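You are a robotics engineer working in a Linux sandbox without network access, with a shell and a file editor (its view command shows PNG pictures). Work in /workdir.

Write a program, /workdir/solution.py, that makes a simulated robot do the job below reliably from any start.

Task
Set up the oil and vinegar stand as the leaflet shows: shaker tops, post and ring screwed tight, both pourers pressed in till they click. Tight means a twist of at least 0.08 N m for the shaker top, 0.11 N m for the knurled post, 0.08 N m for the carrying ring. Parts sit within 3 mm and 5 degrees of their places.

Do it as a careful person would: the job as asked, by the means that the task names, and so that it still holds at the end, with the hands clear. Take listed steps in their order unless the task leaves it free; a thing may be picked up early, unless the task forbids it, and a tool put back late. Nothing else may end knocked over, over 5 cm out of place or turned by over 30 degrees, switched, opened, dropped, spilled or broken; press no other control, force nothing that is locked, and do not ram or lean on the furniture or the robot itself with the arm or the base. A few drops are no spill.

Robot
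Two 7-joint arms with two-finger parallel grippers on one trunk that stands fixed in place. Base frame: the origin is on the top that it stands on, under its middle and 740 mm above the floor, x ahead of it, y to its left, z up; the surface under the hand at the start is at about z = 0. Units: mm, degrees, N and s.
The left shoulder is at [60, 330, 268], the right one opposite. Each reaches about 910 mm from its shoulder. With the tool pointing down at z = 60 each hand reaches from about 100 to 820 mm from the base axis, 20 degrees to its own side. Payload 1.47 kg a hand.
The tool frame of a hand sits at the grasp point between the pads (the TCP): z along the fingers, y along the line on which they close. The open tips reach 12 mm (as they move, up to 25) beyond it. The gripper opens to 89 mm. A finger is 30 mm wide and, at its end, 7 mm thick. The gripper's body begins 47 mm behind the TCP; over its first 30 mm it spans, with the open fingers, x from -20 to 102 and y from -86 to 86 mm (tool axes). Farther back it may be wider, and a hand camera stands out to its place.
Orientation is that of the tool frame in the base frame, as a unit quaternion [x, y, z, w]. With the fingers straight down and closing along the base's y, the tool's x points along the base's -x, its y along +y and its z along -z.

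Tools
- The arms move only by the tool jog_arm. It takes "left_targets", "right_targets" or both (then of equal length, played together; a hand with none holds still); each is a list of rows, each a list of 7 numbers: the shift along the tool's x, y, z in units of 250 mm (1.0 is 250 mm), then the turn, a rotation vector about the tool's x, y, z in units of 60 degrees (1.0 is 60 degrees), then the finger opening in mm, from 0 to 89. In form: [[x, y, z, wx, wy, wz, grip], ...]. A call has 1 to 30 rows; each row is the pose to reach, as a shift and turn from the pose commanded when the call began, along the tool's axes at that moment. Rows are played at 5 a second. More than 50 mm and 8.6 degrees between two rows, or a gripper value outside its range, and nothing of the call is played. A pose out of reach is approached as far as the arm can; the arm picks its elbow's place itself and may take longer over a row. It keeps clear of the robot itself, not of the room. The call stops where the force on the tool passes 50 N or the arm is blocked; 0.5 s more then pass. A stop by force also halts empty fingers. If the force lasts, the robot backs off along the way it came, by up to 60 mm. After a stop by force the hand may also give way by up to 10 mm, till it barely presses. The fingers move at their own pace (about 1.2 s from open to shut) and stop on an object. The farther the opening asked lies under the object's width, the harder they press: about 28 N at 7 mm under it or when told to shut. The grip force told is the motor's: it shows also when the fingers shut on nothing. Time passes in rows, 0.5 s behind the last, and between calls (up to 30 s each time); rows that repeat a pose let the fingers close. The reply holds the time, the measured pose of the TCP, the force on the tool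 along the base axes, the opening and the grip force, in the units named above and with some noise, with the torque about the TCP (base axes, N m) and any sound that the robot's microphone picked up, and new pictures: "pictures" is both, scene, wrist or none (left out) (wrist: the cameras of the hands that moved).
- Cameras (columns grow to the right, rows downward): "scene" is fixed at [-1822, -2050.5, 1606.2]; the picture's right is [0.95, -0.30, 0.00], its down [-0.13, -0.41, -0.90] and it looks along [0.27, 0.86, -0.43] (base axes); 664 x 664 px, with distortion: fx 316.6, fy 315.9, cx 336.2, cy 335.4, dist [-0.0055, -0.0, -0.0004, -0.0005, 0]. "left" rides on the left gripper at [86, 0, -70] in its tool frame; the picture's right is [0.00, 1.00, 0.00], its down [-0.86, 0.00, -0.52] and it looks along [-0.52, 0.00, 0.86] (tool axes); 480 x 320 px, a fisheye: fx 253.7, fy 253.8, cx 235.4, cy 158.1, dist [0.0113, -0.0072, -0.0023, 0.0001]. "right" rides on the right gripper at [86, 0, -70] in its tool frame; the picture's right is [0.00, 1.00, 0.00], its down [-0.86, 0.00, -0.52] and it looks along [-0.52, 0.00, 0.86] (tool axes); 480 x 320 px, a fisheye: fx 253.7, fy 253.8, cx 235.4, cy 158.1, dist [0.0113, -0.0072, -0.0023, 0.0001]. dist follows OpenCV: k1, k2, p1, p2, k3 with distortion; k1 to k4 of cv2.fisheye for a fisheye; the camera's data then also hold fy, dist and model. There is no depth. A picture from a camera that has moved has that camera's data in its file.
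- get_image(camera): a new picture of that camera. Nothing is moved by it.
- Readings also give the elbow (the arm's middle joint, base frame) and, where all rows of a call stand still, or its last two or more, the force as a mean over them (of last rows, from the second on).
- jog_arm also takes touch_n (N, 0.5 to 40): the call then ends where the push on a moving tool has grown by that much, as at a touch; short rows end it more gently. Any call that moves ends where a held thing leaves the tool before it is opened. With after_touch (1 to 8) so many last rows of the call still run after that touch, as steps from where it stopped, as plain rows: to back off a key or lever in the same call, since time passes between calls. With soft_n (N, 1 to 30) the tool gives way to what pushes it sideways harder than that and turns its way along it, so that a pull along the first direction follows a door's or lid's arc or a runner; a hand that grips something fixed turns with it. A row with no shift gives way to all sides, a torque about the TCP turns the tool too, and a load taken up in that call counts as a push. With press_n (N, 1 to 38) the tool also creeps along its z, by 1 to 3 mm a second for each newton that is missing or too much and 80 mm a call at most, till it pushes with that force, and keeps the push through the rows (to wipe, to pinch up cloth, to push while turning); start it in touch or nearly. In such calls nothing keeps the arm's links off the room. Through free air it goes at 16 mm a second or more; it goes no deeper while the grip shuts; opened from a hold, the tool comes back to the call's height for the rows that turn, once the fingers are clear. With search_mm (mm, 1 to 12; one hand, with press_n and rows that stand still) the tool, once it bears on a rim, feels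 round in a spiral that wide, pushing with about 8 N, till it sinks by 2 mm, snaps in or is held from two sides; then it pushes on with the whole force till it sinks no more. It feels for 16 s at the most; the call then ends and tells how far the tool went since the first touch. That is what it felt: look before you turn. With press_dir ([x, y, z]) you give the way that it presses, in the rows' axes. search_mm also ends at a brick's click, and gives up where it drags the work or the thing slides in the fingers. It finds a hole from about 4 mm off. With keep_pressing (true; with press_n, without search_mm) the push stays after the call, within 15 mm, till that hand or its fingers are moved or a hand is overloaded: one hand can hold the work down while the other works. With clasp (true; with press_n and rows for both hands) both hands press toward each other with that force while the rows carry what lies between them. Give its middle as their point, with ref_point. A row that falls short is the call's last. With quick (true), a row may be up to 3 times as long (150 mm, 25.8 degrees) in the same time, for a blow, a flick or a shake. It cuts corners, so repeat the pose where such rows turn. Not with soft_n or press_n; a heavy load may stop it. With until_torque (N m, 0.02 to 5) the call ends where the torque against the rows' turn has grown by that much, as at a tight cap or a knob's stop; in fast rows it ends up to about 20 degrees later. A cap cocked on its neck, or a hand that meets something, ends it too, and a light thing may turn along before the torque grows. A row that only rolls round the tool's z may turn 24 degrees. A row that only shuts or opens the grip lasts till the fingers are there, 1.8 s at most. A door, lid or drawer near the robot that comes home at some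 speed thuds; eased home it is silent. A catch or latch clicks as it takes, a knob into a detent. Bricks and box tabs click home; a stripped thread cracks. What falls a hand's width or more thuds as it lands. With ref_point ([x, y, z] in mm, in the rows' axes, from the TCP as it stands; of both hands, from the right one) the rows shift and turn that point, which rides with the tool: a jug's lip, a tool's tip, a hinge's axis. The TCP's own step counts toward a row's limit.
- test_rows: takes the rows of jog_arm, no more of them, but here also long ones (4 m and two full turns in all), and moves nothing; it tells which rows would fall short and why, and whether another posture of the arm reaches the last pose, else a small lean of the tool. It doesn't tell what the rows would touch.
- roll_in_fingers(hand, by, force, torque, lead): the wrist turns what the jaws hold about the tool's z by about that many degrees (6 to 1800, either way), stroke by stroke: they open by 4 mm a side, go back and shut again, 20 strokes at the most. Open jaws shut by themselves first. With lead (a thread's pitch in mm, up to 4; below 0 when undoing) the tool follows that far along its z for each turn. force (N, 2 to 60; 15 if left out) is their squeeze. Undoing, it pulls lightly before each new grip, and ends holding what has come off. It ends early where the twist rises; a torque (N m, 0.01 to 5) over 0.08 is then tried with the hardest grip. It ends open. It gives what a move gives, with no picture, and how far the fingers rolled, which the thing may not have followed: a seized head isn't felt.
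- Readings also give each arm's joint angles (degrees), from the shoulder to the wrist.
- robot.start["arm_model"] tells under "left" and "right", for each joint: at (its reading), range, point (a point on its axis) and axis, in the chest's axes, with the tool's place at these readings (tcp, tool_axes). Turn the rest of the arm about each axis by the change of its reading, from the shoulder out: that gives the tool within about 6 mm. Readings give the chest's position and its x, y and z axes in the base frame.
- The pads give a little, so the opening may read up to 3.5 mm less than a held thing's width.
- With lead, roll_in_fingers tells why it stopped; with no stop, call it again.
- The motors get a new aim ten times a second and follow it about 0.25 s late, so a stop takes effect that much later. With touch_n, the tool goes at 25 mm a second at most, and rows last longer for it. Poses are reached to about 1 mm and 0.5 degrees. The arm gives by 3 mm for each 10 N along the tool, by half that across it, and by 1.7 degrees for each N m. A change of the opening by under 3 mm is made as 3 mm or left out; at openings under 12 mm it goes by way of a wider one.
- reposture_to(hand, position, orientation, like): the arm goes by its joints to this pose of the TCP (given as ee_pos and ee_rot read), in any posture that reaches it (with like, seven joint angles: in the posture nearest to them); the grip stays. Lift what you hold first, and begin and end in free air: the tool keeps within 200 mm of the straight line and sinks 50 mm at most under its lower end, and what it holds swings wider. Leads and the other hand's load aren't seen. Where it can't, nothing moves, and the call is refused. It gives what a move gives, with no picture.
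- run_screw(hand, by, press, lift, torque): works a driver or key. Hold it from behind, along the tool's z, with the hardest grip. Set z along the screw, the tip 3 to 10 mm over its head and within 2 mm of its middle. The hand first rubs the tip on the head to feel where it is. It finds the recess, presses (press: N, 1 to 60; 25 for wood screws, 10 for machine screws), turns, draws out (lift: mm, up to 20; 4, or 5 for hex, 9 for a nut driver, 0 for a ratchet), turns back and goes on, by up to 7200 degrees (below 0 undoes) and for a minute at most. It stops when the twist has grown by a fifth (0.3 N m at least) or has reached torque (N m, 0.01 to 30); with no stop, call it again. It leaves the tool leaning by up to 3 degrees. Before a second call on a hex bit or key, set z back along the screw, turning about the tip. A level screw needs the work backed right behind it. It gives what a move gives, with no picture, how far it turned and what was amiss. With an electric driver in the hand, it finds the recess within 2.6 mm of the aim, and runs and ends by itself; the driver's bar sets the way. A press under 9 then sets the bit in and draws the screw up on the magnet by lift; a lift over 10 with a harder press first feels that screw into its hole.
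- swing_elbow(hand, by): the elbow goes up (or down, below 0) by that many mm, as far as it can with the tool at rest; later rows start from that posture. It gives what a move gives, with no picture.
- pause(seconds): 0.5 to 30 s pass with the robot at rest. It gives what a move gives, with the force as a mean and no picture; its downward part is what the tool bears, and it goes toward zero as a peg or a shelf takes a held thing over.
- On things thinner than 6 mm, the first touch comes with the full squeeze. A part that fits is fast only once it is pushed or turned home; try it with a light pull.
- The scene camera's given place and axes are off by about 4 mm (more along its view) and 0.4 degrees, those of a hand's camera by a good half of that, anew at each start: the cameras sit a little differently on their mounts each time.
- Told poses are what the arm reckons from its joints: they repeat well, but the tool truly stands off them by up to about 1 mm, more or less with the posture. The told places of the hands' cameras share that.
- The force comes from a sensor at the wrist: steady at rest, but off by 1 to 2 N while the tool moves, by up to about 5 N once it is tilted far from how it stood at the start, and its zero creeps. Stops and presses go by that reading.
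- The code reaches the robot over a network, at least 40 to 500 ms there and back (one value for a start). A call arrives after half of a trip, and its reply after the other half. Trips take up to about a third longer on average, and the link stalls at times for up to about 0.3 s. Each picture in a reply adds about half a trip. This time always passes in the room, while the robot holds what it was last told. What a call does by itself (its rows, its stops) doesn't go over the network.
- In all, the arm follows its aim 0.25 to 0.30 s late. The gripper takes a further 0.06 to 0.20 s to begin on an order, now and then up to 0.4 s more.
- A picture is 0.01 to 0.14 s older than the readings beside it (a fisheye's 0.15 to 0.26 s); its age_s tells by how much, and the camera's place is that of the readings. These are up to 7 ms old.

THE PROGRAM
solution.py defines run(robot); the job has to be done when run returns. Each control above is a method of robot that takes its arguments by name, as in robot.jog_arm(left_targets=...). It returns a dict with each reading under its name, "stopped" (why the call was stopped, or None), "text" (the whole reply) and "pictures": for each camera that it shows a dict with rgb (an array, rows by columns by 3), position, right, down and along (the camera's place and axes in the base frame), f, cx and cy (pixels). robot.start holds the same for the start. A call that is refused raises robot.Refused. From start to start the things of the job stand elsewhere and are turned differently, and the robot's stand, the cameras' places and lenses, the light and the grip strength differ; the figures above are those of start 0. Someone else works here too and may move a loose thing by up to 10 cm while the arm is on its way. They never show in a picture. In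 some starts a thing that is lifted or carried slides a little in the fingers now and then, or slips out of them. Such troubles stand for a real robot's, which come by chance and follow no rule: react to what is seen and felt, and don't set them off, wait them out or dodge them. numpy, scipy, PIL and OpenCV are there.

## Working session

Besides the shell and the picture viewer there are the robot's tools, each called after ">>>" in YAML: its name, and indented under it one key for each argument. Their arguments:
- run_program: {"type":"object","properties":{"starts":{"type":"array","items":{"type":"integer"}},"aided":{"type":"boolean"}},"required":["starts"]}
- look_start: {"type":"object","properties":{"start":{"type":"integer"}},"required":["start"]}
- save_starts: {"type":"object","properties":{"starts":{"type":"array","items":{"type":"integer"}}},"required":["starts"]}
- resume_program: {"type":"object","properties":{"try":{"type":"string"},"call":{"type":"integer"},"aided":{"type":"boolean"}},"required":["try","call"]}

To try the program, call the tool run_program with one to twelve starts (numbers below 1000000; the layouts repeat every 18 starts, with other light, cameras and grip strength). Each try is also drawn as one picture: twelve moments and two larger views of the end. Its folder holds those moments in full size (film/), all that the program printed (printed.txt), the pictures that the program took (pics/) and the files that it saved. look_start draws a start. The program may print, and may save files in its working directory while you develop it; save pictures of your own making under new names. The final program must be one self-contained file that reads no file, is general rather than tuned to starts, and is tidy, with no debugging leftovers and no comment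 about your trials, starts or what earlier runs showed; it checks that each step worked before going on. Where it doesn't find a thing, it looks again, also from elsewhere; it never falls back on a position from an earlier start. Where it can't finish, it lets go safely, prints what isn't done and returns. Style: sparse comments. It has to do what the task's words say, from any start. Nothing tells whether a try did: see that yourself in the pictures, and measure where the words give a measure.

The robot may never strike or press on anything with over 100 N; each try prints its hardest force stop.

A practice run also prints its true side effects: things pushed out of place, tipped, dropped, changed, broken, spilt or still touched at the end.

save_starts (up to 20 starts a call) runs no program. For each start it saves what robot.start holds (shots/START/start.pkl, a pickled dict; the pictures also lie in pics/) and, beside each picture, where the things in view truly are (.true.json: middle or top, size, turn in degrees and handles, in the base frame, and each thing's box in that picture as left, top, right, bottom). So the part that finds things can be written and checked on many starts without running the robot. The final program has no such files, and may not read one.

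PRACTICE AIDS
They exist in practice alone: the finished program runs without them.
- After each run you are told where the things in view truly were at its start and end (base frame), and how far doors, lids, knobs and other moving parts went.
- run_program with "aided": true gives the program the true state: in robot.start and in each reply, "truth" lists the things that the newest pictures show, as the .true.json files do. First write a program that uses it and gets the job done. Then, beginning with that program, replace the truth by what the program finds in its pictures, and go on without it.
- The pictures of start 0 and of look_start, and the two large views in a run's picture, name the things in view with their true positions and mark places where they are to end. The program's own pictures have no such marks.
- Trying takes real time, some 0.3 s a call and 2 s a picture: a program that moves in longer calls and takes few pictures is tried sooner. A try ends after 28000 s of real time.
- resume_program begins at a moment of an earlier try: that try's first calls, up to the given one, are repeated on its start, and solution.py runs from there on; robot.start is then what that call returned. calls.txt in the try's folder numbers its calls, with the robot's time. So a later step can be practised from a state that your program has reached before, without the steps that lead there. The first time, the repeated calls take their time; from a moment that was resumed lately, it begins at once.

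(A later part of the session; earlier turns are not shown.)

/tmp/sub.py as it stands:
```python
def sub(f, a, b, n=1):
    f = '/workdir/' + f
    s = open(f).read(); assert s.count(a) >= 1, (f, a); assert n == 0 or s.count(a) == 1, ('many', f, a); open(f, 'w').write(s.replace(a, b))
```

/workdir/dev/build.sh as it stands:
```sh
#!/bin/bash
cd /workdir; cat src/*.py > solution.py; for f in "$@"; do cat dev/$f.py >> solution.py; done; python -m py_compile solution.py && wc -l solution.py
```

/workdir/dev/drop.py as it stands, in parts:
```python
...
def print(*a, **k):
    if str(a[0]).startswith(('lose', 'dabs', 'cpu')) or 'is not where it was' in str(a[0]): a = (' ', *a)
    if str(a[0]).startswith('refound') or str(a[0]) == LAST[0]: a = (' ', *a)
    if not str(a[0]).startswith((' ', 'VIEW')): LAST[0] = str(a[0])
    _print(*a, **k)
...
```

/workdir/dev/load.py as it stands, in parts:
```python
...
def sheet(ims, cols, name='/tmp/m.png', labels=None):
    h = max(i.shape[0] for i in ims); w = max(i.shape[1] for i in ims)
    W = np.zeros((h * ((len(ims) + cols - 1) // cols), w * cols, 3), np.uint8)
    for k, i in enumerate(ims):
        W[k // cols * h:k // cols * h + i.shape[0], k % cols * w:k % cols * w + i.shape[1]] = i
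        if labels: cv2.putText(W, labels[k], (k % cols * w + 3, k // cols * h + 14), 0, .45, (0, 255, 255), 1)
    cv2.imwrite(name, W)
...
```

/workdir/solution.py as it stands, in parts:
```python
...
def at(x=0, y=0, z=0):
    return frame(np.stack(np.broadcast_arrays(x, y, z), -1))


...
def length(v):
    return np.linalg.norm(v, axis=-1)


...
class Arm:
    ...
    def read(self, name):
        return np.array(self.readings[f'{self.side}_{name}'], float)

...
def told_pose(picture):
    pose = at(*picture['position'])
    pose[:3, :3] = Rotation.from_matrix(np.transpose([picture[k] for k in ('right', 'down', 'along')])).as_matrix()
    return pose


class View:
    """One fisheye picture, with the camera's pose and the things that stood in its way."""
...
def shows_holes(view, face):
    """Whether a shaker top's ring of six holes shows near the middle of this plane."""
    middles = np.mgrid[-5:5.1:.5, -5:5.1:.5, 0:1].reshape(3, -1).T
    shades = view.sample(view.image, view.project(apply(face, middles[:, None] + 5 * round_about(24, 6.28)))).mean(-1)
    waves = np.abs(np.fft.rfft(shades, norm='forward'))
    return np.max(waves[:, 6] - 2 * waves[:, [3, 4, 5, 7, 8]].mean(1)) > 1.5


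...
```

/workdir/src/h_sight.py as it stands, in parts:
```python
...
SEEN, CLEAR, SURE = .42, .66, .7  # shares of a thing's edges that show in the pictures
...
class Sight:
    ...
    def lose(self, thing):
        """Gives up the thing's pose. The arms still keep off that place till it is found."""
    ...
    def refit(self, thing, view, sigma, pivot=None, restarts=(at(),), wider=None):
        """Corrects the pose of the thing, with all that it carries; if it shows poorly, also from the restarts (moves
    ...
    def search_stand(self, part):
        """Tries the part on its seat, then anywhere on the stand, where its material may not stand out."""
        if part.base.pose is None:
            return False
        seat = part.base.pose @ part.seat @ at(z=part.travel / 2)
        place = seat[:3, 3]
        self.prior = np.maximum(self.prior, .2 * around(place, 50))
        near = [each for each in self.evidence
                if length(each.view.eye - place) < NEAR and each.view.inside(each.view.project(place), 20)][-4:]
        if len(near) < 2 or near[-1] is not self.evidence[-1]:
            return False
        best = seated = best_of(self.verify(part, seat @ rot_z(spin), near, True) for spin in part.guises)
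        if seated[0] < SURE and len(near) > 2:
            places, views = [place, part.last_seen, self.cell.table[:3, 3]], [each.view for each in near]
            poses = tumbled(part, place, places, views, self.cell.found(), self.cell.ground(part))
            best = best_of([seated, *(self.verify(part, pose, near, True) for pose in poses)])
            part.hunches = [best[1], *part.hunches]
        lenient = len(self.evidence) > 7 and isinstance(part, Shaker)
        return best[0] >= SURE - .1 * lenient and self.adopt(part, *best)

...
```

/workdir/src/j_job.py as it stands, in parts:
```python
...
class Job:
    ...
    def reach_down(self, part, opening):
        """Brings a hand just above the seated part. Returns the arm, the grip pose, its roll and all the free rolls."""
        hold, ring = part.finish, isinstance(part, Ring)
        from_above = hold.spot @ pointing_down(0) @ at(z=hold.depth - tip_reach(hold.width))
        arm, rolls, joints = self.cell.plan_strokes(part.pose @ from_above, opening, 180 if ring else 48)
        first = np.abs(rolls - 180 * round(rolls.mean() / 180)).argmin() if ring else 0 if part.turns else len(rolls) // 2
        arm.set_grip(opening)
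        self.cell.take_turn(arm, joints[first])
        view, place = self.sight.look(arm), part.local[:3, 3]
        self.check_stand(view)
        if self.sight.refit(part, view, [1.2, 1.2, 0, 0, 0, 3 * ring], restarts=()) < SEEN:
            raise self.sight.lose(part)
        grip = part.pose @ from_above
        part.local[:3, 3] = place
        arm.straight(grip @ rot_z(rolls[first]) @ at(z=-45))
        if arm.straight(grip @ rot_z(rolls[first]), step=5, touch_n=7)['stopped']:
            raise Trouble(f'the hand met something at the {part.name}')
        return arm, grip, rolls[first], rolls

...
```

```bash
cd /workdir && export OMP_NUM_THREADS=1 && python - <<'EOF'
exec(open('/tmp/sub.py').read())
sub('src/j_job.py', '''        if self.sight.refit(part, view, [1.2, 1.2, 0, 0, 0, 3 * ring], restarts=()) < SEEN:
            raise self.sight.lose(part)
''', '''        support = self.sight.refit(part, view, [1.2, 1.2, 0, 0, 0, 3 * ring], restarts=())
        bare_neck = isinstance(part, Top) and support < CLEAR and not shows_holes(view, part.pose @ at(z=16))
        if support < SEEN or bare_neck:
            raise self.sight.lose(part)
''')
sub('src/h_sight.py', '''        if len(near) < 2 or near[-1] is not self.evidence[-1]:
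''', '''        lost_here = length((part.last_seen - place)[:2]) < 80
        if len(near) < (2 if lost_here else 3) or near[-1] is not self.evidence[-1]:
''')
EOF
grep -n "last_seen" src/*.py
python - <<'EOF'
exec(open('/workdir/dev/load.py').read())
d='/workdir/runs/097_start137/pics/'
for f, xy in (('164_left', (257,-89)), ('204_left', (261,-82))):
    p=json.load(open(d+f+'.json')); p['rgb']=cv2.imread(d+f+'.png')[..., ::-1].copy()
    v=View(p, told_pose(p))
    print(f, shows_holes(v, at(*xy, 20+51.5+16)))
EOF
dev/build.sh; cp solution.py dev/solution_v19.py; awk '{ if (length($0) > m) m = length($0) } END { print m }' solution.py; diff dev/solution_v18.py solution.py
```

```text
src/b_shapes.py:87:    host = hoop = last_seen = None
src/h_sight.py:72:        self.evidence, self.seen, thing.last_seen = [], 0 * self.seen, thing.middle
src/h_sight.py:161:        lost_here = length((part.last_seen - place)[:2]) < 80
src/h_sight.py:166:            places, views = [place, part.last_seen, self.cell.table[:3, 3]], [each.view for each in near]
164_left False
204_left True
1911 solution.py
130
1405c1405,1406
<         if len(near) < 2 or near[-1] is not self.evidence[-1]:
---
>         lost_here = length((part.last_seen - place)[:2]) < 80
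>         if len(near) < (2 if lost_here else 3) or near[-1] is not self.evidence[-1]:
1723c1724,1726
<         if self.sight.refit(part, view, [1.2, 1.2, 0, 0, 0, 3 * ring], restarts=()) < SEEN:
---
>         support = self.sight.refit(part, view, [1.2, 1.2, 0, 0, 0, 3 * ring], restarts=())
>         bare_neck = isinstance(part, Top) and support < CLEAR and not shows_holes(view, part.pose @ at(z=16))
>         if support < SEEN or bare_neck:
```

>>> run_program:
  starts: [142,143,144,145,146,147]

```text
start 142: the program ran to its end; ended at 1640 s after 885 calls; force stops 0; side effects: none; picture: runs/099_start142/film.png
truly, at the start (base frame, mm): salt shaker middle [804.0, -127.0, 29.0], turned 159.0 degrees; pepper shaker middle [750.0, -2.0, 29.0], turned -121.0 degrees; oil bottle middle [574.0, 184.0, 58.0], turned 34.0 degrees; vinegar bottle middle [631.0, -97.0, 58.0], turned -83.0 degrees; shaker top middle [506.0, 138.0, 9.0], turned 175.0 degrees; shaker top middle [285.0, -181.0, 9.0], turned -38.0 degrees; knurled post middle [269.0, -56.0, 75.0], turned -179.0 degrees; carrying ring middle [529.0, -140.0, 7.0], turned 77.0 degrees; pourer middle [252.0, 78.0, 11.0], turned -40.0 degrees; pourer middle [443.0, -174.0, 11.0], turned -1.0 degrees; leaflet middle [559.0, -318.0, 133.0], turned 179.0 degrees; marble plinth middle [450.0, -5.0, 20.0], turned -180.0 degrees; fittings block middle [209.0, -57.0, 10.0], turned -179.0 degrees
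truly, at the end (base frame, mm): salt shaker middle [804.0, -127.0, 29.0], turned 159.0 degrees; pepper shaker middle [496.0, 31.0, 49.0], turned -180.0 degrees; oil bottle middle [574.0, 184.0, 58.0], turned 34.0 degrees; vinegar bottle middle [631.0, -97.0, 58.0], turned -83.0 degrees; shaker top middle [506.0, 138.0, 9.0], turned 175.0 degrees; shaker top middle [285.0, -181.0, 9.0], turned -38.0 degrees; knurled post middle [269.0, -56.0, 75.0], turned -179.0 degrees; carrying ring middle [529.0, -140.0, 7.0], turned 77.0 degrees; pourer middle [252.0, 78.0, 11.0], turned -40.0 degrees; pourer middle [443.0, -174.0, 11.0], turned -1.0 degrees; leaflet middle [559.0, -318.0, 133.0], turned 179.0 degrees
y to take hold of the pepper shaker where it lay
reposture_to was refused: it found no way there; nothing moved
reposture_to was refused: it found no way there; nothing moved
no way to take hold of the pepper shaker where it lay
reposture_to was refused: it found no way there; nothing moved
no free way for the right arm
no free way for the right arm
no free way for the right arm
reposture_to was refused: it found no way there; nothing moved
reposture_to was refused: it found no way there; nothing moved
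no way to take hold of the pepper shaker where it lay
no free way for the right arm
reposture_to was refused: it found no way there; nothing moved
reposture_to was refused: it found no way there; nothing moved
no free way for the right arm
reposture_to was refused: it found no way there; nothing moved
the pepper shaker is not where it was
reposture_to was refused: it found no way there; nothing moved
stopped (right hand): the arm was blocked (upper arm on something outside); the commanded pose is now the measured one
no free way for the right arm
out of reach
reposture_to was refused: it found no way there; nothing moved
reposture_to was refused: it found no way there; nothing moved
no free way for the right arm
the pepper shaker is not where it was
reposture_to was refused: it found no way there; nothing moved
no way to take hold of the pepper shaker where it lay
no way to take hold of the pepper shaker where it lay
reposture_to was refused: it found no way there; nothing moved
no free way for the right arm
no way to take hold of the pepper shaker where it lay
reposture_to was refused: it found no way there; nothing moved
reposture_to was refused: it found no way there; nothing moved
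reposture_to was refused: it found no way there; nothing moved
reposture_to was refused: it found no way there; nothing moved
stopped (right hand): the arm was blocked (forearm on something outside); the commanded pose is now the measured one
reposture_to was refused: it found no way there; nothing moved
no way to take hold of the pepper shaker where it lay
reposture_to was refused: it found no way there; nothing moved
stopped (right hand): the arm was blocked; the commanded pose is now the measured one
stopped in row 2 (right hand): the arm was blocked; the commanded pose is now the measured one
reposture_to was refused: it found no way there; nothing moved
Not done: pepper shaker, shaker top, shaker top, knurled post, carrying ring, oil bottle, vinegar bottle, pourer, pourer

start 143: the program ran to its end; ended at 777 s after 414 calls; force stops 0; side effects: none; picture: runs/099_start143/film.png
truly, at the start (base frame, mm): salt shaker middle [143.0, -167.0, 29.0], turned -116.0 degrees; pepper shaker middle [358.0, 21.0, 29.0], turned -27.0 degrees; oil bottle middle [387.0, -48.0, 58.0], turned -53.0 degrees; vinegar bottle middle [126.0, 42.0, 58.0], turned 34.0 degrees; shaker top middle [544.0, -220.0, 9.0], turned -61.0 degrees; shaker top middle [451.0, -133.0, 9.0], turned 172.0 degrees; knurled post middle [438.0, -219.0, 75.0], turned -45.0 degrees; carrying ring middle [569.0, -425.0, 7.0], turned -87.0 degrees; pourer middle [314.0, -351.0, 11.0], turned -97.0 degrees; pourer middle [425.0, -392.0, 11.0], turned 118.0 degrees; leaflet middle [468.0, 128.0, 133.0], turned -48.0 degrees; fittings block middle [481.0, -262.0, 10.0], turned -45.0 degrees; marble plinth middle [286.0, -138.0, 20.0], turned -45.0 degrees; water glass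 middle [930.0, -230.0, 45.0], turned -20.0 degrees
truly, at the end (base frame, mm): salt shaker middle [229.0, -131.0, 49.0], turned -135.0 degrees; pepper shaker middle [293.0, -195.0, 49.0], turned -45.0 degrees; oil bottle middle [266.0, -75.0, 78.0], turned -135.0 degrees; vinegar bottle middle [349.0, -157.0, 78.0], turned 65.0 degrees; shaker top middle [293.0, -195.0, 77.0], turned 46.0 degrees; shaker top middle [229.0, -131.0, 77.0], turned -6.0 degrees; knurled post middle [295.0, -129.0, 90.0], turned -70.0 degrees; carrying ring middle [295.0, -129.0, 179.0], turned -44.0 degrees; pourer middle [266.0, -75.0, 151.0], turned 81.0 degrees; pourer middle [349.0, -157.0, 151.0], turned -31.0 degrees; meze plate middle [194.0, 506.0, 10.0], turned -70.0 degrees; leaflet middle [468.0, 128.0, 133.0], turned -48.0 degrees
the pourer is not where it was
The stand is set up.

start 144: the program ran to its end; ended at 642 s after 428 calls; force stops 0; side effects: none; picture: runs/099_start144/film.png
truly, at the start (base frame, mm): salt shaker middle [272.0, 148.0, 29.0], turned -31.0 degrees; pepper shaker middle [229.0, -221.0, 29.0], turned 173.0 degrees; oil bottle middle [418.0, 136.0, 58.0], turned -130.0 degrees; vinegar bottle middle [150.0, 120.0, 58.0], turned -165.0 degrees; shaker top middle [257.0, -326.0, 9.0], turned 134.0 degrees; shaker top middle [179.0, -341.0, 9.0], turned -79.0 degrees; knurled post middle [368.0, -246.0, 75.0], turned -91.0 degrees; carrying ring middle [440.0, -21.0, 7.0], turned -56.0 degrees; pourer middle [67.0, -185.0, 11.0], turned -88.0 degrees; pourer middle [124.0, -161.0, 11.0], turned 48.0 degrees; leaflet middle [635.0, -140.0, 133.0], turned -100.0 degrees; fittings block middle [367.0, -306.0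, 10.0], turned -91.0 degrees; marble plinth middle [305.0, -50.0, 20.0], turned -90.0 degrees
truly, at the end (base frame, mm): salt shaker middle [269.0, -5.0, 49.0], turned -92.0 degrees; pepper shaker middle [269.0, -95.0, 49.0], turned 180.0 degrees; oil bottle middle [335.0, 8.0, 78.0], turned 145.0 degrees; vinegar bottle middle [335.0, -108.0, 78.0], turned -146.0 degrees; shaker top middle [269.0, -5.0, 77.0], turned -97.0 degrees; shaker top middle [269.0, -95.0, 77.0], turned 69.0 degrees; knurled post middle [317.0, -50.0, 90.0], turned -68.0 degrees; carrying ring middle [317.0, -50.0, 179.0], turned -88.0 degrees; pourer middle [335.0, -108.0, 151.0], turned 36.0 degrees; pourer middle [335.0, 8.0, 151.0], turned 18.0 degrees
reposture_to was refused: it found no way there; nothing moved
reposture_to was refused: it found no way there; nothing moved
The stand is set up.

start 145: the program ran to its end; ended at 659 s after 387 calls; force stops 0; side effects: none; picture: runs/099_start145/film.png
truly, at the start (base frame, mm): salt shaker middle [241.0, 56.0, 29.0], turned -151.0 degrees; pepper shaker middle [199.0, 108.0, 29.0], turned -60.0 degrees; oil bottle middle [27.0, 148.0, 58.0], turned -20.0 degrees; vinegar bottle middle [143.0, 48.0, 58.0], turned -103.0 degrees; shaker top middle [366.0, -253.0, 9.0], turned -34.0 degrees; shaker top middle [669.0, -63.0, 9.0], turned 92.0 degrees; knurled post middle [495.0, -181.0, 75.0], turned -54.0 degrees; carrying ring middle [208.0, -196.0, 7.0], turned -142.0 degrees; pourer middle [430.0, -17.0, 11.0], turned -145.0 degrees; pourer middle [395.0, -336.0, 11.0], turned 12.0 degrees; leaflet middle [474.0, 191.0, 133.0], turned -51.0 degrees; fittings block middle [530.0, -229.0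, 10.0], turned -54.0 degrees; marble plinth middle [322.0, -102.0, 20.0], turned -45.0 degrees
truly, at the end (base frame, mm): salt shaker middle [265.0, -96.0, 49.0], turned -134.0 degrees; pepper shaker middle [328.0, -160.0, 49.0], turned -136.0 degrees; oil bottle middle [303.0, -40.0, 78.0], turned 120.0 degrees; vinegar bottle middle [384.0, -121.0, 78.0], turned 136.0 degrees; shaker top middle [265.0, -96.0, 77.0], turned 103.0 degrees; shaker top middle [328.0, -160.0, 77.0], turned -67.0 degrees; knurled post middle [330.0, -94.0, 90.0], turned -54.0 degrees; carrying ring middle [330.0, -94.0, 179.0], turned -44.0 degrees; pourer middle [303.0, -40.0, 151.0], turned -3.0 degrees; pourer middle [384.0, -121.0, 151.0], turned -26.0 degrees; leaflet middle [474.0, 191.0, 133.0], turned -51.0 degrees
The stand is set up.

start 146: the program ran to its end; ended at 642 s after 406 calls; force stops 0; side effects: none; picture: runs/099_start146/film.png
truly, at the start (base frame, mm): salt shaker middle [464.0, -150.0, 29.0], turned -47.0 degrees; pepper shaker middle [757.0, 68.0, 29.0], turned -20.0 degrees; oil bottle middle [603.0, 94.0, 58.0], turned 79.0 degrees; vinegar bottle middle [772.0, -163.0, 58.0], turned 92.0 degrees; shaker top middle [320.0, 112.0, 9.0], turned 26.0 degrees; shaker top middle [95.0, 143.0, 9.0], turned -91.0 degrees; knurled post middle [267.0, -93.0, 75.0], turned -172.0 degrees; carrying ring middle [488.0, 142.0, 7.0], turned 97.0 degrees; pourer middle [287.0, -6.0, 11.0], turned 161.0 degrees; pourer middle [232.0, 11.0, 11.0], turned 95.0 degrees; marble plinth middle [450.0, -5.0, 20.0], turned -180.0 degrees; leaflet middle [516.0, -363.0, 133.0], turned -178.0 degrees; fittings block middle [208.0, -101.0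, 10.0], turned -172.0 degrees
truly, at the end (base frame, mm): salt shaker middle [495.0, 32.0, 49.0], turned 0.0 degrees; pepper shaker middle [405.0, 31.0, 49.0], turned -92.0 degrees; oil bottle middle [509.0, -35.0, 78.0], turned 114.0 degrees; vinegar bottle middle [392.0, -36.0, 78.0], turned 98.0 degrees; shaker top middle [405.0, 31.0, 77.0], turned -167.0 degrees; shaker top middle [495.0, 32.0, 77.0], turned 81.0 degrees; knurled post middle [450.0, -17.0, 90.0], turned -158.0 degrees; carrying ring middle [450.0, -17.0, 179.0], turned 0.0 degrees; pourer middle [509.0, -35.0, 151.0], turned 51.0 degrees; pourer middle [392.0, -36.0, 151.0], turned -164.0 degrees; leaflet middle [516.0, -363.0, 133.0], turned -178.0 degrees
The stand is set up.

start 147: the program ran to its end; ended at 693 s after 386 calls; force stops 0; side effects: none; picture: runs/099_start147/film.png
truly, at the start (base frame, mm): salt shaker middle [440.0, -34.0, 29.0], turned 135.0 degrees; pepper shaker middle [413.0, 78.0, 29.0], turned 157.0 degrees; oil bottle middle [339.0, 270.0, 58.0], turned 158.0 degrees; vinegar bottle middle [395.0, 381.0, 58.0], turned -55.0 degrees; shaker top middle [126.0, -165.0, 9.0], turned -25.0 degrees; shaker top middle [212.0, -271.0, 9.0], turned -120.0 degrees; knurled post middle [358.0, -142.0, 75.0], turned -94.0 degrees; carrying ring middle [172.0, -12.0, 7.0], turned 73.0 degrees; pourer middle [542.0, -191.0, 11.0], turned -102.0 degrees; pourer middle [210.0, -130.0, 11.0], turned 128.0 degrees; fittings block middle [353.0, -202.0, 10.0], turned -94.0 degrees; leaflet middle [636.0, 133.0, 133.0], turned -92.0 degrees; marble plinth middle [305.0, 50.0, 20.0], turned -90.0 degrees; water glass middle [695.0, -470.0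, 45.0], turned -65.0 degrees
truly, at the end (base frame, mm): salt shaker middle [269.0, 95.0, 49.0], turned 179.0 degrees; pepper shaker middle [269.0, 5.0, 49.0], turned -179.0 degrees; oil bottle middle [336.0, 107.0, 78.0], turned -116.0 degrees; vinegar bottle middle [336.0, -8.0, 78.0], turned -121.0 degrees; shaker top middle [269.0, 95.0, 77.0], turned 162.0 degrees; shaker top middle [269.0, 5.0, 77.0], turned 31.0 degrees; knurled post middle [317.0, 50.0, 90.0], turned -74.0 degrees; carrying ring middle [317.0, 50.0, 179.0], turned 91.0 degrees; pourer middle [336.0, -8.0, 151.0], turned -29.0 degrees; pourer middle [336.0, 107.0, 151.0], turned 63.0 degrees
The stand is set up.
```

>>> run_program:
  starts: [148,149,150,151,152,153]

```text
start 148: the program ran to its end; ended at 722 s after 469 calls; force stops 0; side effects: none; picture: runs/100_start148/film.png
truly, at the start (base frame, mm): salt shaker middle [126.0, -180.0, 29.0], turned -56.0 degrees; pepper shaker middle [248.0, 88.0, 29.0], turned 19.0 degrees; oil bottle middle [264.0, 231.0, 58.0], turned -8.0 degrees; vinegar bottle middle [118.0, 135.0, 58.0], turned -6.0 degrees; shaker top middle [123.0, 3.0, 9.0], turned 1.0 degrees; shaker top middle [512.0, -113.0, 9.0], turned 52.0 degrees; knurled post middle [403.0, -184.0, 75.0], turned -45.0 degrees; carrying ring middle [378.0, -11.0, 7.0], turned 94.0 degrees; pourer middle [368.0, -299.0, 11.0], turned -77.0 degrees; pourer middle [624.0, -311.0, 11.0], turned -46.0 degrees; leaflet middle [550.0, 81.0, 133.0], turned -50.0 degrees; fittings block middle [446.0, -226.0, 10.0], turned -45.0 degrees; marble plinth middle [251.0, -102.0, 20.0], turned -45.0 degrees
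truly, at the end (base frame, mm): salt shaker middle [194.0, -96.0, 49.0], turned -43.0 degrees; pepper shaker middle [258.0, -160.0, 49.0], turned 46.0 degrees; oil bottle middle [231.0, -40.0, 78.0], turned 151.0 degrees; vinegar bottle middle [314.0, -122.0, 78.0], turned -15.0 degrees; shaker top middle [258.0, -160.0, 77.0], turned -157.0 degrees; shaker top middle [194.0, -96.0, 77.0], turned -161.0 degrees; knurled post middle [260.0, -94.0, 90.0], turned -74.0 degrees; carrying ring middle [260.0, -94.0, 179.0], turned -44.0 degrees; pourer middle [314.0, -122.0, 151.0], turned -44.0 degrees; leaflet middle [550.0, 81.0, 133.0], turned -50.0 degrees
stopped (right hand): the held thing left the tool; the commanded pose is now the measured one
stopped in row 5 (right hand): the held thing left the tool; the commanded pose is now the measured one
stopped in row 5 (right hand): the held thing left the tool; the commanded pose is now the measured one
stopped in row 5 (left hand): the held thing left the tool; the commanded pose is now the measured one
The stand is set up.

start 149: the program ran to its end; ended at 728 s after 399 calls; force stops 0; side effects: none; picture: runs/100_start149/film.png
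truly, at the start (base frame, mm): salt shaker middle [232.0, -69.0, 29.0], turned 56.0 degrees; pepper shaker middle [184.0, 147.0, 29.0], turned -42.0 degrees; oil bottle middle [300.0, 33.0, 58.0], turned 63.0 degrees; vinegar bottle middle [164.0, -44.0, 58.0], turned 142.0 degrees; shaker top middle [504.0, -87.0, 9.0], turned 79.0 degrees; shaker top middle [315.0, -281.0, 9.0], turned -86.0 degrees; knurled post middle [546.0, -206.0, 75.0], turned -29.0 degrees; carrying ring middle [537.0, -409.0, 7.0], turned -136.0 degrees; pourer middle [449.0, -266.0, 11.0], turned -35.0 degrees; pourer middle [683.0, -408.0, 11.0], turned 81.0 degrees; leaflet middle [626.0, 13.0, 133.0], turned -44.0 degrees; marble plinth middle [357.0, -138.0, 20.0], turned -45.0 degrees; fittings block middle [599.0, -235.0, 10.0], turned -29.0 degrees
truly, at the end (base frame, mm): salt shaker middle [300.0, -131.0, 49.0], turned 45.0 degrees; pepper shaker middle [364.0, -195.0, 49.0], turned -44.0 degrees; oil bottle middle [337.0, -75.0, 78.0], turned 27.0 degrees; vinegar bottle middle [420.0, -157.0, 78.0], turned -136.0 degrees; shaker top middle [300.0, -131.0, 77.0], turned -142.0 degrees; shaker top middle [364.0, -195.0, 77.0], turned 95.0 degrees; knurled post middle [366.0, -129.0, 90.0], turned -27.0 degrees; carrying ring middle [366.0, -129.0, 179.0], turned 136.0 degrees; pourer middle [420.0, -157.0, 151.0], turned -41.0 degrees
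The stand is set up.

start 150: the program ran to its end; ended at 637 s after 381 calls; force stops 0; side effects: none; picture: runs/100_start150/film.png
truly, at the start (base frame, mm): salt shaker middle [97.0, -135.0, 29.0], turned -69.0 degrees; pepper shaker middle [227.0, 134.0, 29.0], turned 38.0 degrees; oil bottle middle [145.0, 26.0, 58.0], turned 18.0 degrees; vinegar bottle middle [372.0, 33.0, 58.0], turned -17.0 degrees; shaker top middle [200.0, -208.0, 9.0], turned -53.0 degrees; shaker top middle [525.0, -121.0, 9.0], turned -27.0 degrees; knurled post middle [427.0, -236.0, 75.0], turned -44.0 degrees; carrying ring middle [371.0, -319.0, 7.0], turned 155.0 degrees; pourer middle [605.0, -236.0, 11.0], turned 30.0 degrees; pourer middle [670.0, -324.0, 11.0], turned 146.0 degrees; leaflet middle [497.0, 158.0, 133.0], turned -48.0 degrees; marble plinth middle [322.0, -102.0, 20.0], turned -45.0 degrees; fittings block middle [470.0, -278.0, 10.0], turned -44.0 degrees
truly, at the end (base frame, mm): salt shaker middle [264.0, -96.0, 49.0], turned -45.0 degrees; pepper shaker middle [328.0, -160.0, 49.0], turned 45.0 degrees; oil bottle middle [301.0, -40.0, 78.0], turned 68.0 degrees; vinegar bottle middle [384.0, -122.0, 78.0], turned -11.0 degrees; shaker top middle [264.0, -96.0, 77.0], turned 137.0 degrees; shaker top middle [328.0, -160.0, 77.0], turned 154.0 degrees; knurled post middle [330.0, -94.0, 90.0], turned -59.0 degrees; carrying ring middle [330.0, -94.0, 179.0], turned -42.0 degrees; pourer middle [384.0, -122.0, 151.0], turned -25.0 degrees; leaflet middle [497.0, 158.0, 133.0], turned -48.0 degrees
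The stand is set up.

start 151: the program ran to its end; ended at 747 s after 414 calls; force stops 0; side effects: none; picture: runs/100_start151/film.png
truly, at the start (base frame, mm): salt shaker middle [92.0, -86.0, 29.0], turned 29.0 degrees; pepper shaker middle [277.0, 121.0, 29.0], turned 132.0 degrees; oil bottle middle [386.0, 30.0, 58.0], turned -44.0 degrees; vinegar bottle middle [52.0, 106.0, 58.0], turned 43.0 degrees; shaker top middle [139.0, -131.0, 9.0], turned 121.0 degrees; shaker top middle [184.0, -194.0, 9.0], turned 24.0 degrees; knurled post middle [394.0, -156.0, 75.0], turned -54.0 degrees; carrying ring middle [527.0, -49.0, 7.0], turned -97.0 degrees; pourer middle [268.0, -263.0, 11.0], turned -170.0 degrees; pourer middle [442.0, -14.0, 11.0], turned -48.0 degrees; fittings block middle [430.0, -204.0, 10.0], turned -54.0 degrees; marble plinth middle [251.0, -32.0, 20.0], turned -45.0 degrees; leaflet middle [383.0, 239.0, 133.0], turned -42.0 degrees; water glass middle [894.0, -124.0, 45.0], turned -20.0 degrees
truly, at the end (base frame, mm): salt shaker middle [194.0, -26.0, 49.0], turned 45.0 degrees; pepper shaker middle [257.0, -89.0, 49.0], turned 136.0 degrees; oil bottle middle [231.0, 31.0, 78.0], turned -92.0 degrees; vinegar bottle middle [314.0, -51.0, 78.0], turned 110.0 degrees; shaker top middle [194.0, -26.0, 77.0], turned -28.0 degrees; shaker top middle [257.0, -89.0, 77.0], turned -173.0 degrees; knurled post middle [260.0, -23.0, 90.0], turned -70.0 degrees; carrying ring middle [260.0, -23.0, 179.0], turned -44.0 degrees; pourer middle [231.0, 31.0, 151.0], turned -24.0 degrees; pourer middle [314.0, -51.0, 151.0], turned -27.0 degrees; leaflet middle [383.0, 239.0, 133.0], turned -42.0 degrees
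the pourer is not where it was
The stand is set up.

start 152: the program ran to its end; ended at 703 s after 390 calls; force stops 0; side effects: none; picture: runs/100_start152/film.png
truly, at the start (base frame, mm): salt shaker middle [199.0, 226.0, 29.0], turned 98.0 degrees; pepper shaker middle [171.0, -161.0, 29.0], turned 32.0 degrees; oil bottle middle [77.0, -105.0, 58.0], turned -68.0 degrees; vinegar bottle middle [101.0, 138.0, 58.0], turned 40.0 degrees; shaker top middle [394.0, 13.0, 9.0], turned -156.0 degrees; shaker top middle [544.0, -281.0, 9.0], turned -104.0 degrees; knurled post middle [415.0, -117.0, 75.0], turned -45.0 degrees; carrying ring middle [333.0, -223.0, 7.0], turned -67.0 degrees; pourer middle [485.0, -94.0, 11.0], turned -42.0 degrees; pourer middle [416.0, -201.0, 11.0], turned -37.0 degrees; leaflet middle [545.0, 126.0, 133.0], turned -58.0 degrees; fittings block middle [457.0, -159.0, 10.0], turned -45.0 degrees; marble plinth middle [251.0, -32.0, 20.0], turned -45.0 degrees
truly, at the end (base frame, mm): salt shaker middle [194.0, -25.0, 49.0], turned 136.0 degrees; pepper shaker middle [258.0, -89.0, 49.0], turned 44.0 degrees; oil bottle middle [231.0, 31.0, 78.0], turned 43.0 degrees; vinegar bottle middle [314.0, -51.0, 78.0], turned 102.0 degrees; shaker top middle [194.0, -25.0, 77.0], turned -28.0 degrees; shaker top middle [258.0, -89.0, 77.0], turned 89.0 degrees; knurled post middle [260.0, -23.0, 90.0], turned -2.0 degrees; carrying ring middle [260.0, -23.0, 179.0], turned -42.0 degrees; pourer middle [314.0, -51.0, 151.0], turned -44.0 degrees; pourer middle [231.0, 31.0, 151.0], turned 93.0 degrees; leaflet middle [545.0, 126.0, 133.0], turned -58.0 degrees
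The stand is set up.

start 153: the program ran to its end; ended at 680 s after 414 calls; force stops 0; side effects: none; picture: runs/100_start153/film.png
truly, at the start (base frame, mm): salt shaker middle [285.0, 72.0, 29.0], turned -176.0 degrees; pepper shaker middle [263.0, -248.0, 29.0], turned -161.0 degrees; oil bottle middle [78.0, 80.0, 58.0], turned -126.0 degrees; vinegar bottle middle [439.0, -7.0, 58.0], turned 26.0 degrees; shaker top middle [185.0, -172.0, 9.0], turned -144.0 degrees; shaker top middle [481.0, -475.0, 9.0], turned 1.0 degrees; knurled post middle [509.0, -219.0, 75.0], turned -45.0 degrees; carrying ring middle [413.0, -378.0, 7.0], turned -17.0 degrees; pourer middle [673.0, -133.0, 11.0], turned -68.0 degrees; pourer middle [575.0, -449.0, 11.0], turned -42.0 degrees; leaflet middle [532.0, 175.0, 133.0], turned -55.0 degrees; marble plinth middle [357.0, -138.0, 20.0], turned -45.0 degrees; fittings block middle [552.0, -262.0, 10.0], turned -45.0 degrees
truly, at the end (base frame, mm): salt shaker middle [300.0, -131.0, 49.0], turned 135.0 degrees; pepper shaker middle [364.0, -195.0, 49.0], turned -135.0 degrees; oil bottle middle [337.0, -75.0, 78.0], turned -99.0 degrees; vinegar bottle middle [420.0, -157.0, 78.0], turned 12.0 degrees; shaker top middle [364.0, -195.0, 77.0], turned 55.0 degrees; shaker top middle [300.0, -131.0, 77.0], turned -135.0 degrees; knurled post middle [366.0, -129.0, 90.0], turned -43.0 degrees; carrying ring middle [366.0, -129.0, 179.0], turned -43.0 degrees; pourer middle [420.0, -157.0, 151.0], turned -64.0 degrees; leaflet middle [532.0, 175.0, 133.0], turned -55.0 degrees
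The stand is set up.
```

```bash
cd /workdir && head -12 runs/099_start142/printed.txt; python - <<'EOF'
exec(open('/workdir/dev/load.py').read())
fs = sorted(f for f in glob.glob(f'/workdir/runs/099_start142/pics/*.png') if 'scene' not in f)
print(len(fs))
fs=fs[2:14]
sheet([cv2.imread(f) for f in fs],3,labels=[os.path.basename(f) for f in fs])
for f in fs: print(os.path.basename(f), json.load(open(f[:-4]+'.json'))['position'])
EOF
```

```text
reposture_to was refused: it found no way there; nothing moved
reposture_to was refused: it found no way there; nothing moved
reposture_to was refused: it found no way there; nothing moved
no way to take hold of the pepper shaker where it lay
reposture_to was refused: it found no way there; nothing moved
reposture_to was refused: it found no way there; nothing moved
no way to take hold of the pepper shaker where it lay
reposture_to was refused: it found no way there; nothing moved
no free way for the right arm
no free way for the right arm
no free way for the right arm
reposture_to was refused: it found no way there; nothing moved
110
010_left.png [376.8, 330.7, 471.2]
018_right.png [375.2, -328.8, 472.5]
025_right.png [351.0, -427.7, 401.3]
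030_right.png [697.8, -144.2, 391.5]
034_right.png [696.3, 8.4, 377.2]
043_left.png [718.8, 230.0, 346.2]
048_left.png [362.1, -17.8, 285.4]
053_left.png [685.7, 137.3, 370.1]
068_right.png [253.2, -349.9, 389.1]
072_right.png [248.6, -427.2, 338.8]
078_right.png [492.2, -128.6, 257.7]
081_right.png [572.2, -128.8, 260.1]
```

View /tmp/m.png

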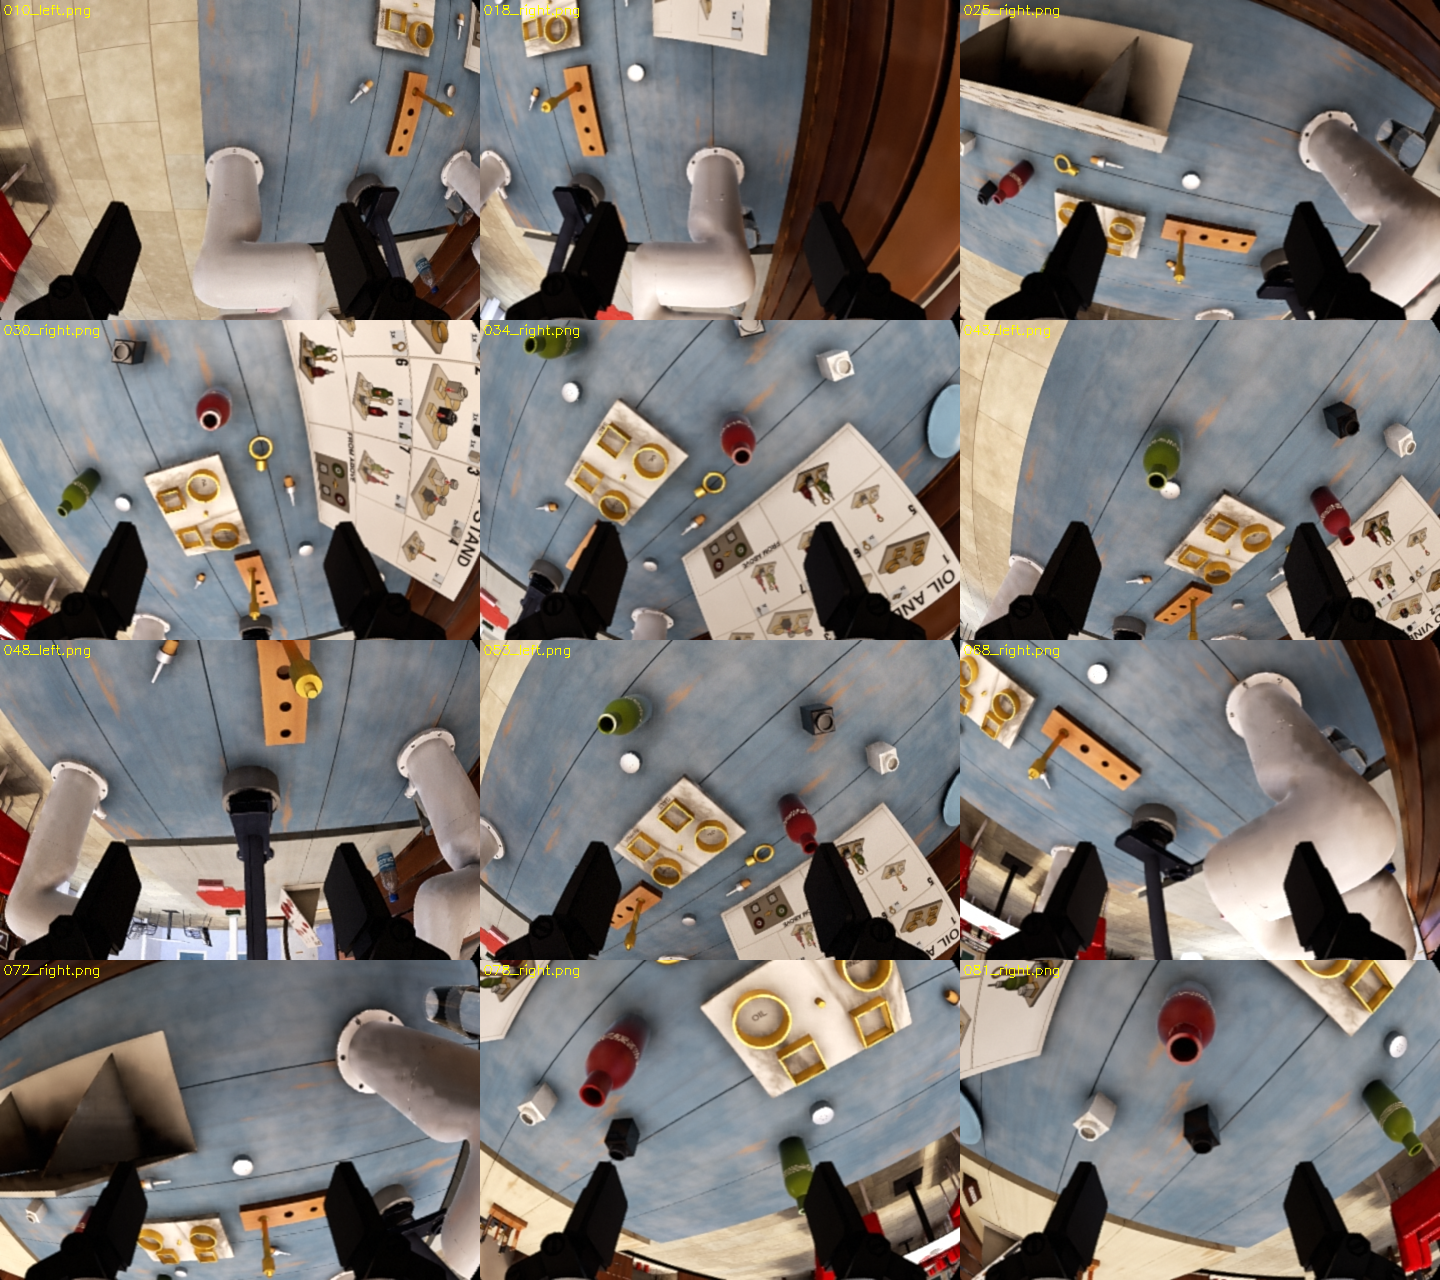

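```bash
cd /workdir && sed -n 80,195p src/b_shapes.py; cat dev/restudy.py; cat dev/survey.py | head -40; cat > dev/cap100.py <<'EOF'

CAP = 110
EOF
dev/build.sh aid cap100
```

```text
    return [np.hstack(np.broadcast_arrays(*line, kind))[:, :10] for line in lines]


class Thing:
    """A rigid thing made of solids, and perhaps a hoop (radius, wire radius, height) in its x-z plane.
    It may ride on a host. Its pose is None while it is not found. It counts as found in one of its rests
    when a share of its edges as great as its sharpness shows in the pictures."""
    host = hoop = last_seen = None
    rests, hunches = [at()], []
    sharpness, sheen, handled, front = .6, np.inf, False, FRONT

    def __init__(self, name, solids, pose=None):
        self.name, self.solids, self.local, hoop = name, np.array(solids, float), pose, self.hoop
        self.hull = self.solids
        if hoop:
            outer = hoop[0] + hoop[1]
            self.hull = np.vstack([self.solids, slab(-outer, outer, -hoop[1], hoop[1], hoop[2] - outer, hoop[2] + outer, BRASS)])
        half = self.hull[:, 3:6] + self.hull[:, 6:8].max(1, keepdims=True) * [1, 1, 0]
        self.low, self.high = (self.hull[:, :3] - half).min(0), (self.hull[:, :3] + half).max(0)
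        self.shell = on_solids(self.hull[:, None], np.tile(np.arange(16) / 16, 3), np.repeat([-1, 0, 1], 16))
        self.skin, self.skin_kinds = self.spread_skin(length(half) * np.where(self.hull[:, 8] <= TABLE, 1, 1e-6))

    def spread_skin(self, shares, n=64):
        """Points spread evenly just under the surface, and their materials."""
        i = np.arange(n)
        solids = self.hull[np.searchsorted(np.cumsum(shares) / shares.sum(), (i + .5) / n)]
        solids[:, 3:8] = np.maximum(.96 * solids[:, 3:8] - 1, solids[:, 3:8] / 2)
        points = on_solids(solids, i * .618, np.clip(4 * (i * .414 % 1) - 2, -1, 1))
        if self.hoop:
            on_hoop = solids[:, 3] > 0
            points[on_hoop] = self.hoop[0] * round_about(on_hoop.sum(), 6.28)[:, [0, 2, 1]] + [0, 0, self.hoop[2]]
        return points, solids[:, 8].astype(int)

    def posed_skin(self, poses):
        """The skin's points, and which show their material: a shiny thing mirrors the table but for its top."""
        points = apply(poses, self.skin)
        return points, points[..., 2] > points[..., 2].max(-1, keepdims=True) - self.sheen

    @property
    def pose(self):
        if self.host is None:
            return self.local
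        return None if self.host.pose is None else self.host.pose @ self.local

    @pose.setter
    def pose(self, pose):
        self.local = pose if self.host is None else inv(self.host.pose) @ pose

    def place_on(self, base):
        """The pose on a thing that carries this one, directly or not; None if it does not."""
        if self is base:
            return at()
        below = self.host.place_on(base) if isinstance(self.host, Thing) else None
        return None if below is None else below @ self.local

    def ride_on(self, host):
        pose, self.host = self.pose, host
        self.pose = pose

    @property
    def middle(self):
        return apply(self.pose, (self.low + self.high)[None] / 2)[0]

    def distance(self, points, far=100, solids=None):
        local = apply(inv(self.pose), points.reshape(-1, 3))
        near = ((local > self.low - far) & (local < self.high + far)).all(1)
        d = np.full(len(local), 1e3)
        d[near] = distance_to(self.hull if solids is None else solids, local[near])
        return d.reshape(points.shape[:-1])

    def hides(self, points, eye):
        middle, size = self.middle, length(self.high - self.low) / 2
        way = unit(eye - points)
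        nearest = np.sum((middle - points) * way, 1)
        passing = length(points + nearest[:, None] * way - middle) < size
        steps = np.maximum(nearest[passing, None] - size, 0) + np.linspace(1, 2 * size, int(min(size, 70)))
        steps = np.minimum(steps, length(eye - points[passing])[:, None])
        hidden = np.zeros(len(points), bool)
        samples = points[passing, None] + steps[..., None] * way[passing, None]
        hidden[passing] = (self.distance(samples, 0, self.solids) < -.3).any(1)
        return hidden

    def edges(self, eye, spacing):
        out = [line for solid in self.solids if solid[8] not in (TABLE, UNSEEN) for line in solid_edges(solid, eye, spacing)]
        if self.hoop:
            ring = round_about(self.hoop[0], spacing)[:, [0, 2, 1]]
            core, tangent = ring * self.hoop[0] + [0, 0, self.hoop[2]], np.cross(ring, [0, 1, 0])
            for side in np.multiply.outer([1, -1], unit(np.cross(tangent, eye - core))):
                out.append(np.hstack(np.broadcast_arrays(core + self.hoop[1] * side, tangent, side, BRASS))[:, :10])
        return np.vstack(out)

    def balls(self):
        out = []
        for x, y, z, a, b, c, r0, r1, _ in self.hull:
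            r = max(a, b, r0, r1)
            if c > 2:
                out += [[x, y, z + dz, r] for dz in np.linspace(-1, 1, int(c / r) + 1) * max(c - r, 0)]
        return np.array(out)


class Ground:
    """The table with things on it, as a map of heights."""

    def __init__(self, things):
        self.heights = np.zeros((2000, 2000), np.float32)
        for points in sorted((p for thing in things for p in apply(thing.pose, thing.shell)), key=lambda p: p[:, 2].max()):
            cv2.fillConvexPoly(self.heights, cv2.convexHull(np.int32(points[:, :2] + 1000)), points[:, 2].max())

    def depth(self, points):
        """How far the points lie under the surface."""
        x, y = np.moveaxis(np.int32(points[..., :2] + 1000).clip(0, 1999), -1, 0)
        return self.heights[y, x] - points[..., 2]

    def settle(self, thing, poses):
        return at(z=self.depth(apply(poses, thing.skin)).max(-1) + 1) @ poses

exec(open('/workdir/dev/load.py').read()); exec(open('/workdir/dev/truthpose.py').read())
if os.environ.get('PATCH'): exec(open(os.environ['PATCH']).read())
def job_for(s):
    st = pickle.load(open(f'/workdir/shots/{s % 18}/start.pkl', 'rb'))
    return Job(type('R', (), dict(start=st, Refused=Exception)))
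def err(th, vs):
    ts = [t for v in vs for t in v.truth if th.name in t['name']]
    if not ts: return -1
    return min(length((th.pose - true_pose(t))[:3, 3]) if th.name == 'leaflet' else length((t['centre'] - th.middle)[:2]) for t in ts)
if __name__ == '__main__':
  for run in sys.argv[1:]:
    for folder in sorted(glob.glob(f'/workdir/runs/{run}*')):
        s = int(folder.split('start')[-1]); job = job_for(s); cell, sight = job.cell, job.sight; t0 = time.time()
        vs = []; line = {}
        for f in sorted(glob.glob(folder + '/v???.pkl'))[:14]:
            v = load_view(f)
            if v.d['why'] in ('pick', 'bring_over'): break
            vs.append(v); v.evidence = Evidence(v, cell.found()); sight.study(v)
            for th in cell.found(): line.setdefault(th, len(vs))
            if len(cell.found()) == len(cell.things): break
        out = [f"{th.name.split()[-1] if th.name != 'shaker top' else 'top'}@{line[th]}:{err(th, vs):.0f}" + '!!!' * int(err(th, vs) > 9) if th in line else th.name + ' MISSING' for th in cell.things]
        print(os.path.basename(folder), len(vs), f'{time.time() - t0:.0f}s', ' '.join(out), flush=True)

def _run(robot):
    job = Job(robot); job.fold_arms(); job.attempt(job.sight.search); print('views', NV[0])
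2015 solution.py
```

>>> run_program:
  starts: [142]
  aided: true

```text
start 142: the program ran to its end; ended at 208 s after 131 calls; force stops 0; side effects: none; picture: runs/101_start142/film.png
truly, at the start (base frame, mm): salt shaker middle [804.0, -127.0, 29.0], turned 159.0 degrees; pepper shaker middle [750.0, -2.0, 29.0], turned -121.0 degrees; oil bottle middle [574.0, 184.0, 58.0], turned 34.0 degrees; vinegar bottle middle [631.0, -97.0, 58.0], turned -83.0 degrees; shaker top middle [506.0, 138.0, 9.0], turned 175.0 degrees; shaker top middle [285.0, -181.0, 9.0], turned -38.0 degrees; knurled post middle [269.0, -56.0, 75.0], turned -179.0 degrees; carrying ring middle [529.0, -140.0, 7.0], turned 77.0 degrees; pourer middle [252.0, 78.0, 11.0], turned -40.0 degrees; pourer middle [443.0, -174.0, 11.0], turned -1.0 degrees; leaflet middle [559.0, -318.0, 133.0], turned 179.0 degrees; marble plinth middle [450.0, -5.0, 20.0], turned -180.0 degrees; fittings block middle [209.0, -57.0, 10.0], turned -179.0 degrees
truly, at the end (base frame, mm): salt shaker middle [495.0, 32.0, 49.0], turned 90.0 degrees; pepper shaker middle [404.0, 31.0, 49.0], turned 0.0 degrees; oil bottle middle [574.0, 184.0, 58.0], turned 34.0 degrees; vinegar bottle middle [631.0, -97.0, 58.0], turned -83.0 degrees; shaker top middle [495.0, 32.0, 77.0], turned -4.0 degrees; shaker top middle [285.0, -181.0, 9.0], turned -38.0 degrees; knurled post middle [269.0, -56.0, 75.0], turned -179.0 degrees; carrying ring middle [529.0, -140.0, 7.0], turned 77.0 degrees; pourer middle [252.0, 78.0, 11.0], turned -40.0 degrees; pourer middle [443.0, -174.0, 11.0], turned -1.0 degrees; marble plinth middle [450.0, -5.0, 20.0], turned -180.0 degrees; leaflet middle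 [559.0, -318.0, 133.0], turned 179.0 degrees; fittings block middle [209.0, -57.0, 10.0], turned -179.0 degrees
14 lose shaker top in grip_on [505.8 139.4   8.3] truth [506.0, 138.0, 9.0] 175.0 0 err [-0.2  1.4 -0.7]
14 the shaker top is not where it was
16 refound shaker top 2 0.94 [460.5 218.2   8.3] 0.0 truth [463.0, 217.0, 9.0] 171.0 0 err [-2.5  1.2 -0.7]
21 ^^
  File "solution.py", line 1591, in pick
    cell.take_turn(arm, plan.joints)
    ~~~~~~~~~~~~~~^^^^^^^^^^^^^^^^^^
  File "solution.py", line 915, in take_turn
    self.travel(arm, goal)
    ~~~~~~~~~~~^^^^^^^^^^^
  File "solution.py", line 898, in travel
    arm.repose(stop)
    ~~~~~~~~~~^^^^^^
  File "solution.py", line 490, in repose
    reply = self.call('reposture_to', hand=self.side, position=pose[:3, 3].tolist(), like=q.tolist(),
                      orientation=Rotation.from_matrix(pose[:3, :3]).as_quat().tolist())
  File "solution.py", line 1927, in call
    if NC[0] > CAP: raise RuntimeError('call cap')
                    ^^^^^^^^^^^^^^^^^^^^^^^^^^^^^^
RuntimeError: call cap

21 cpu 20.408293128
```

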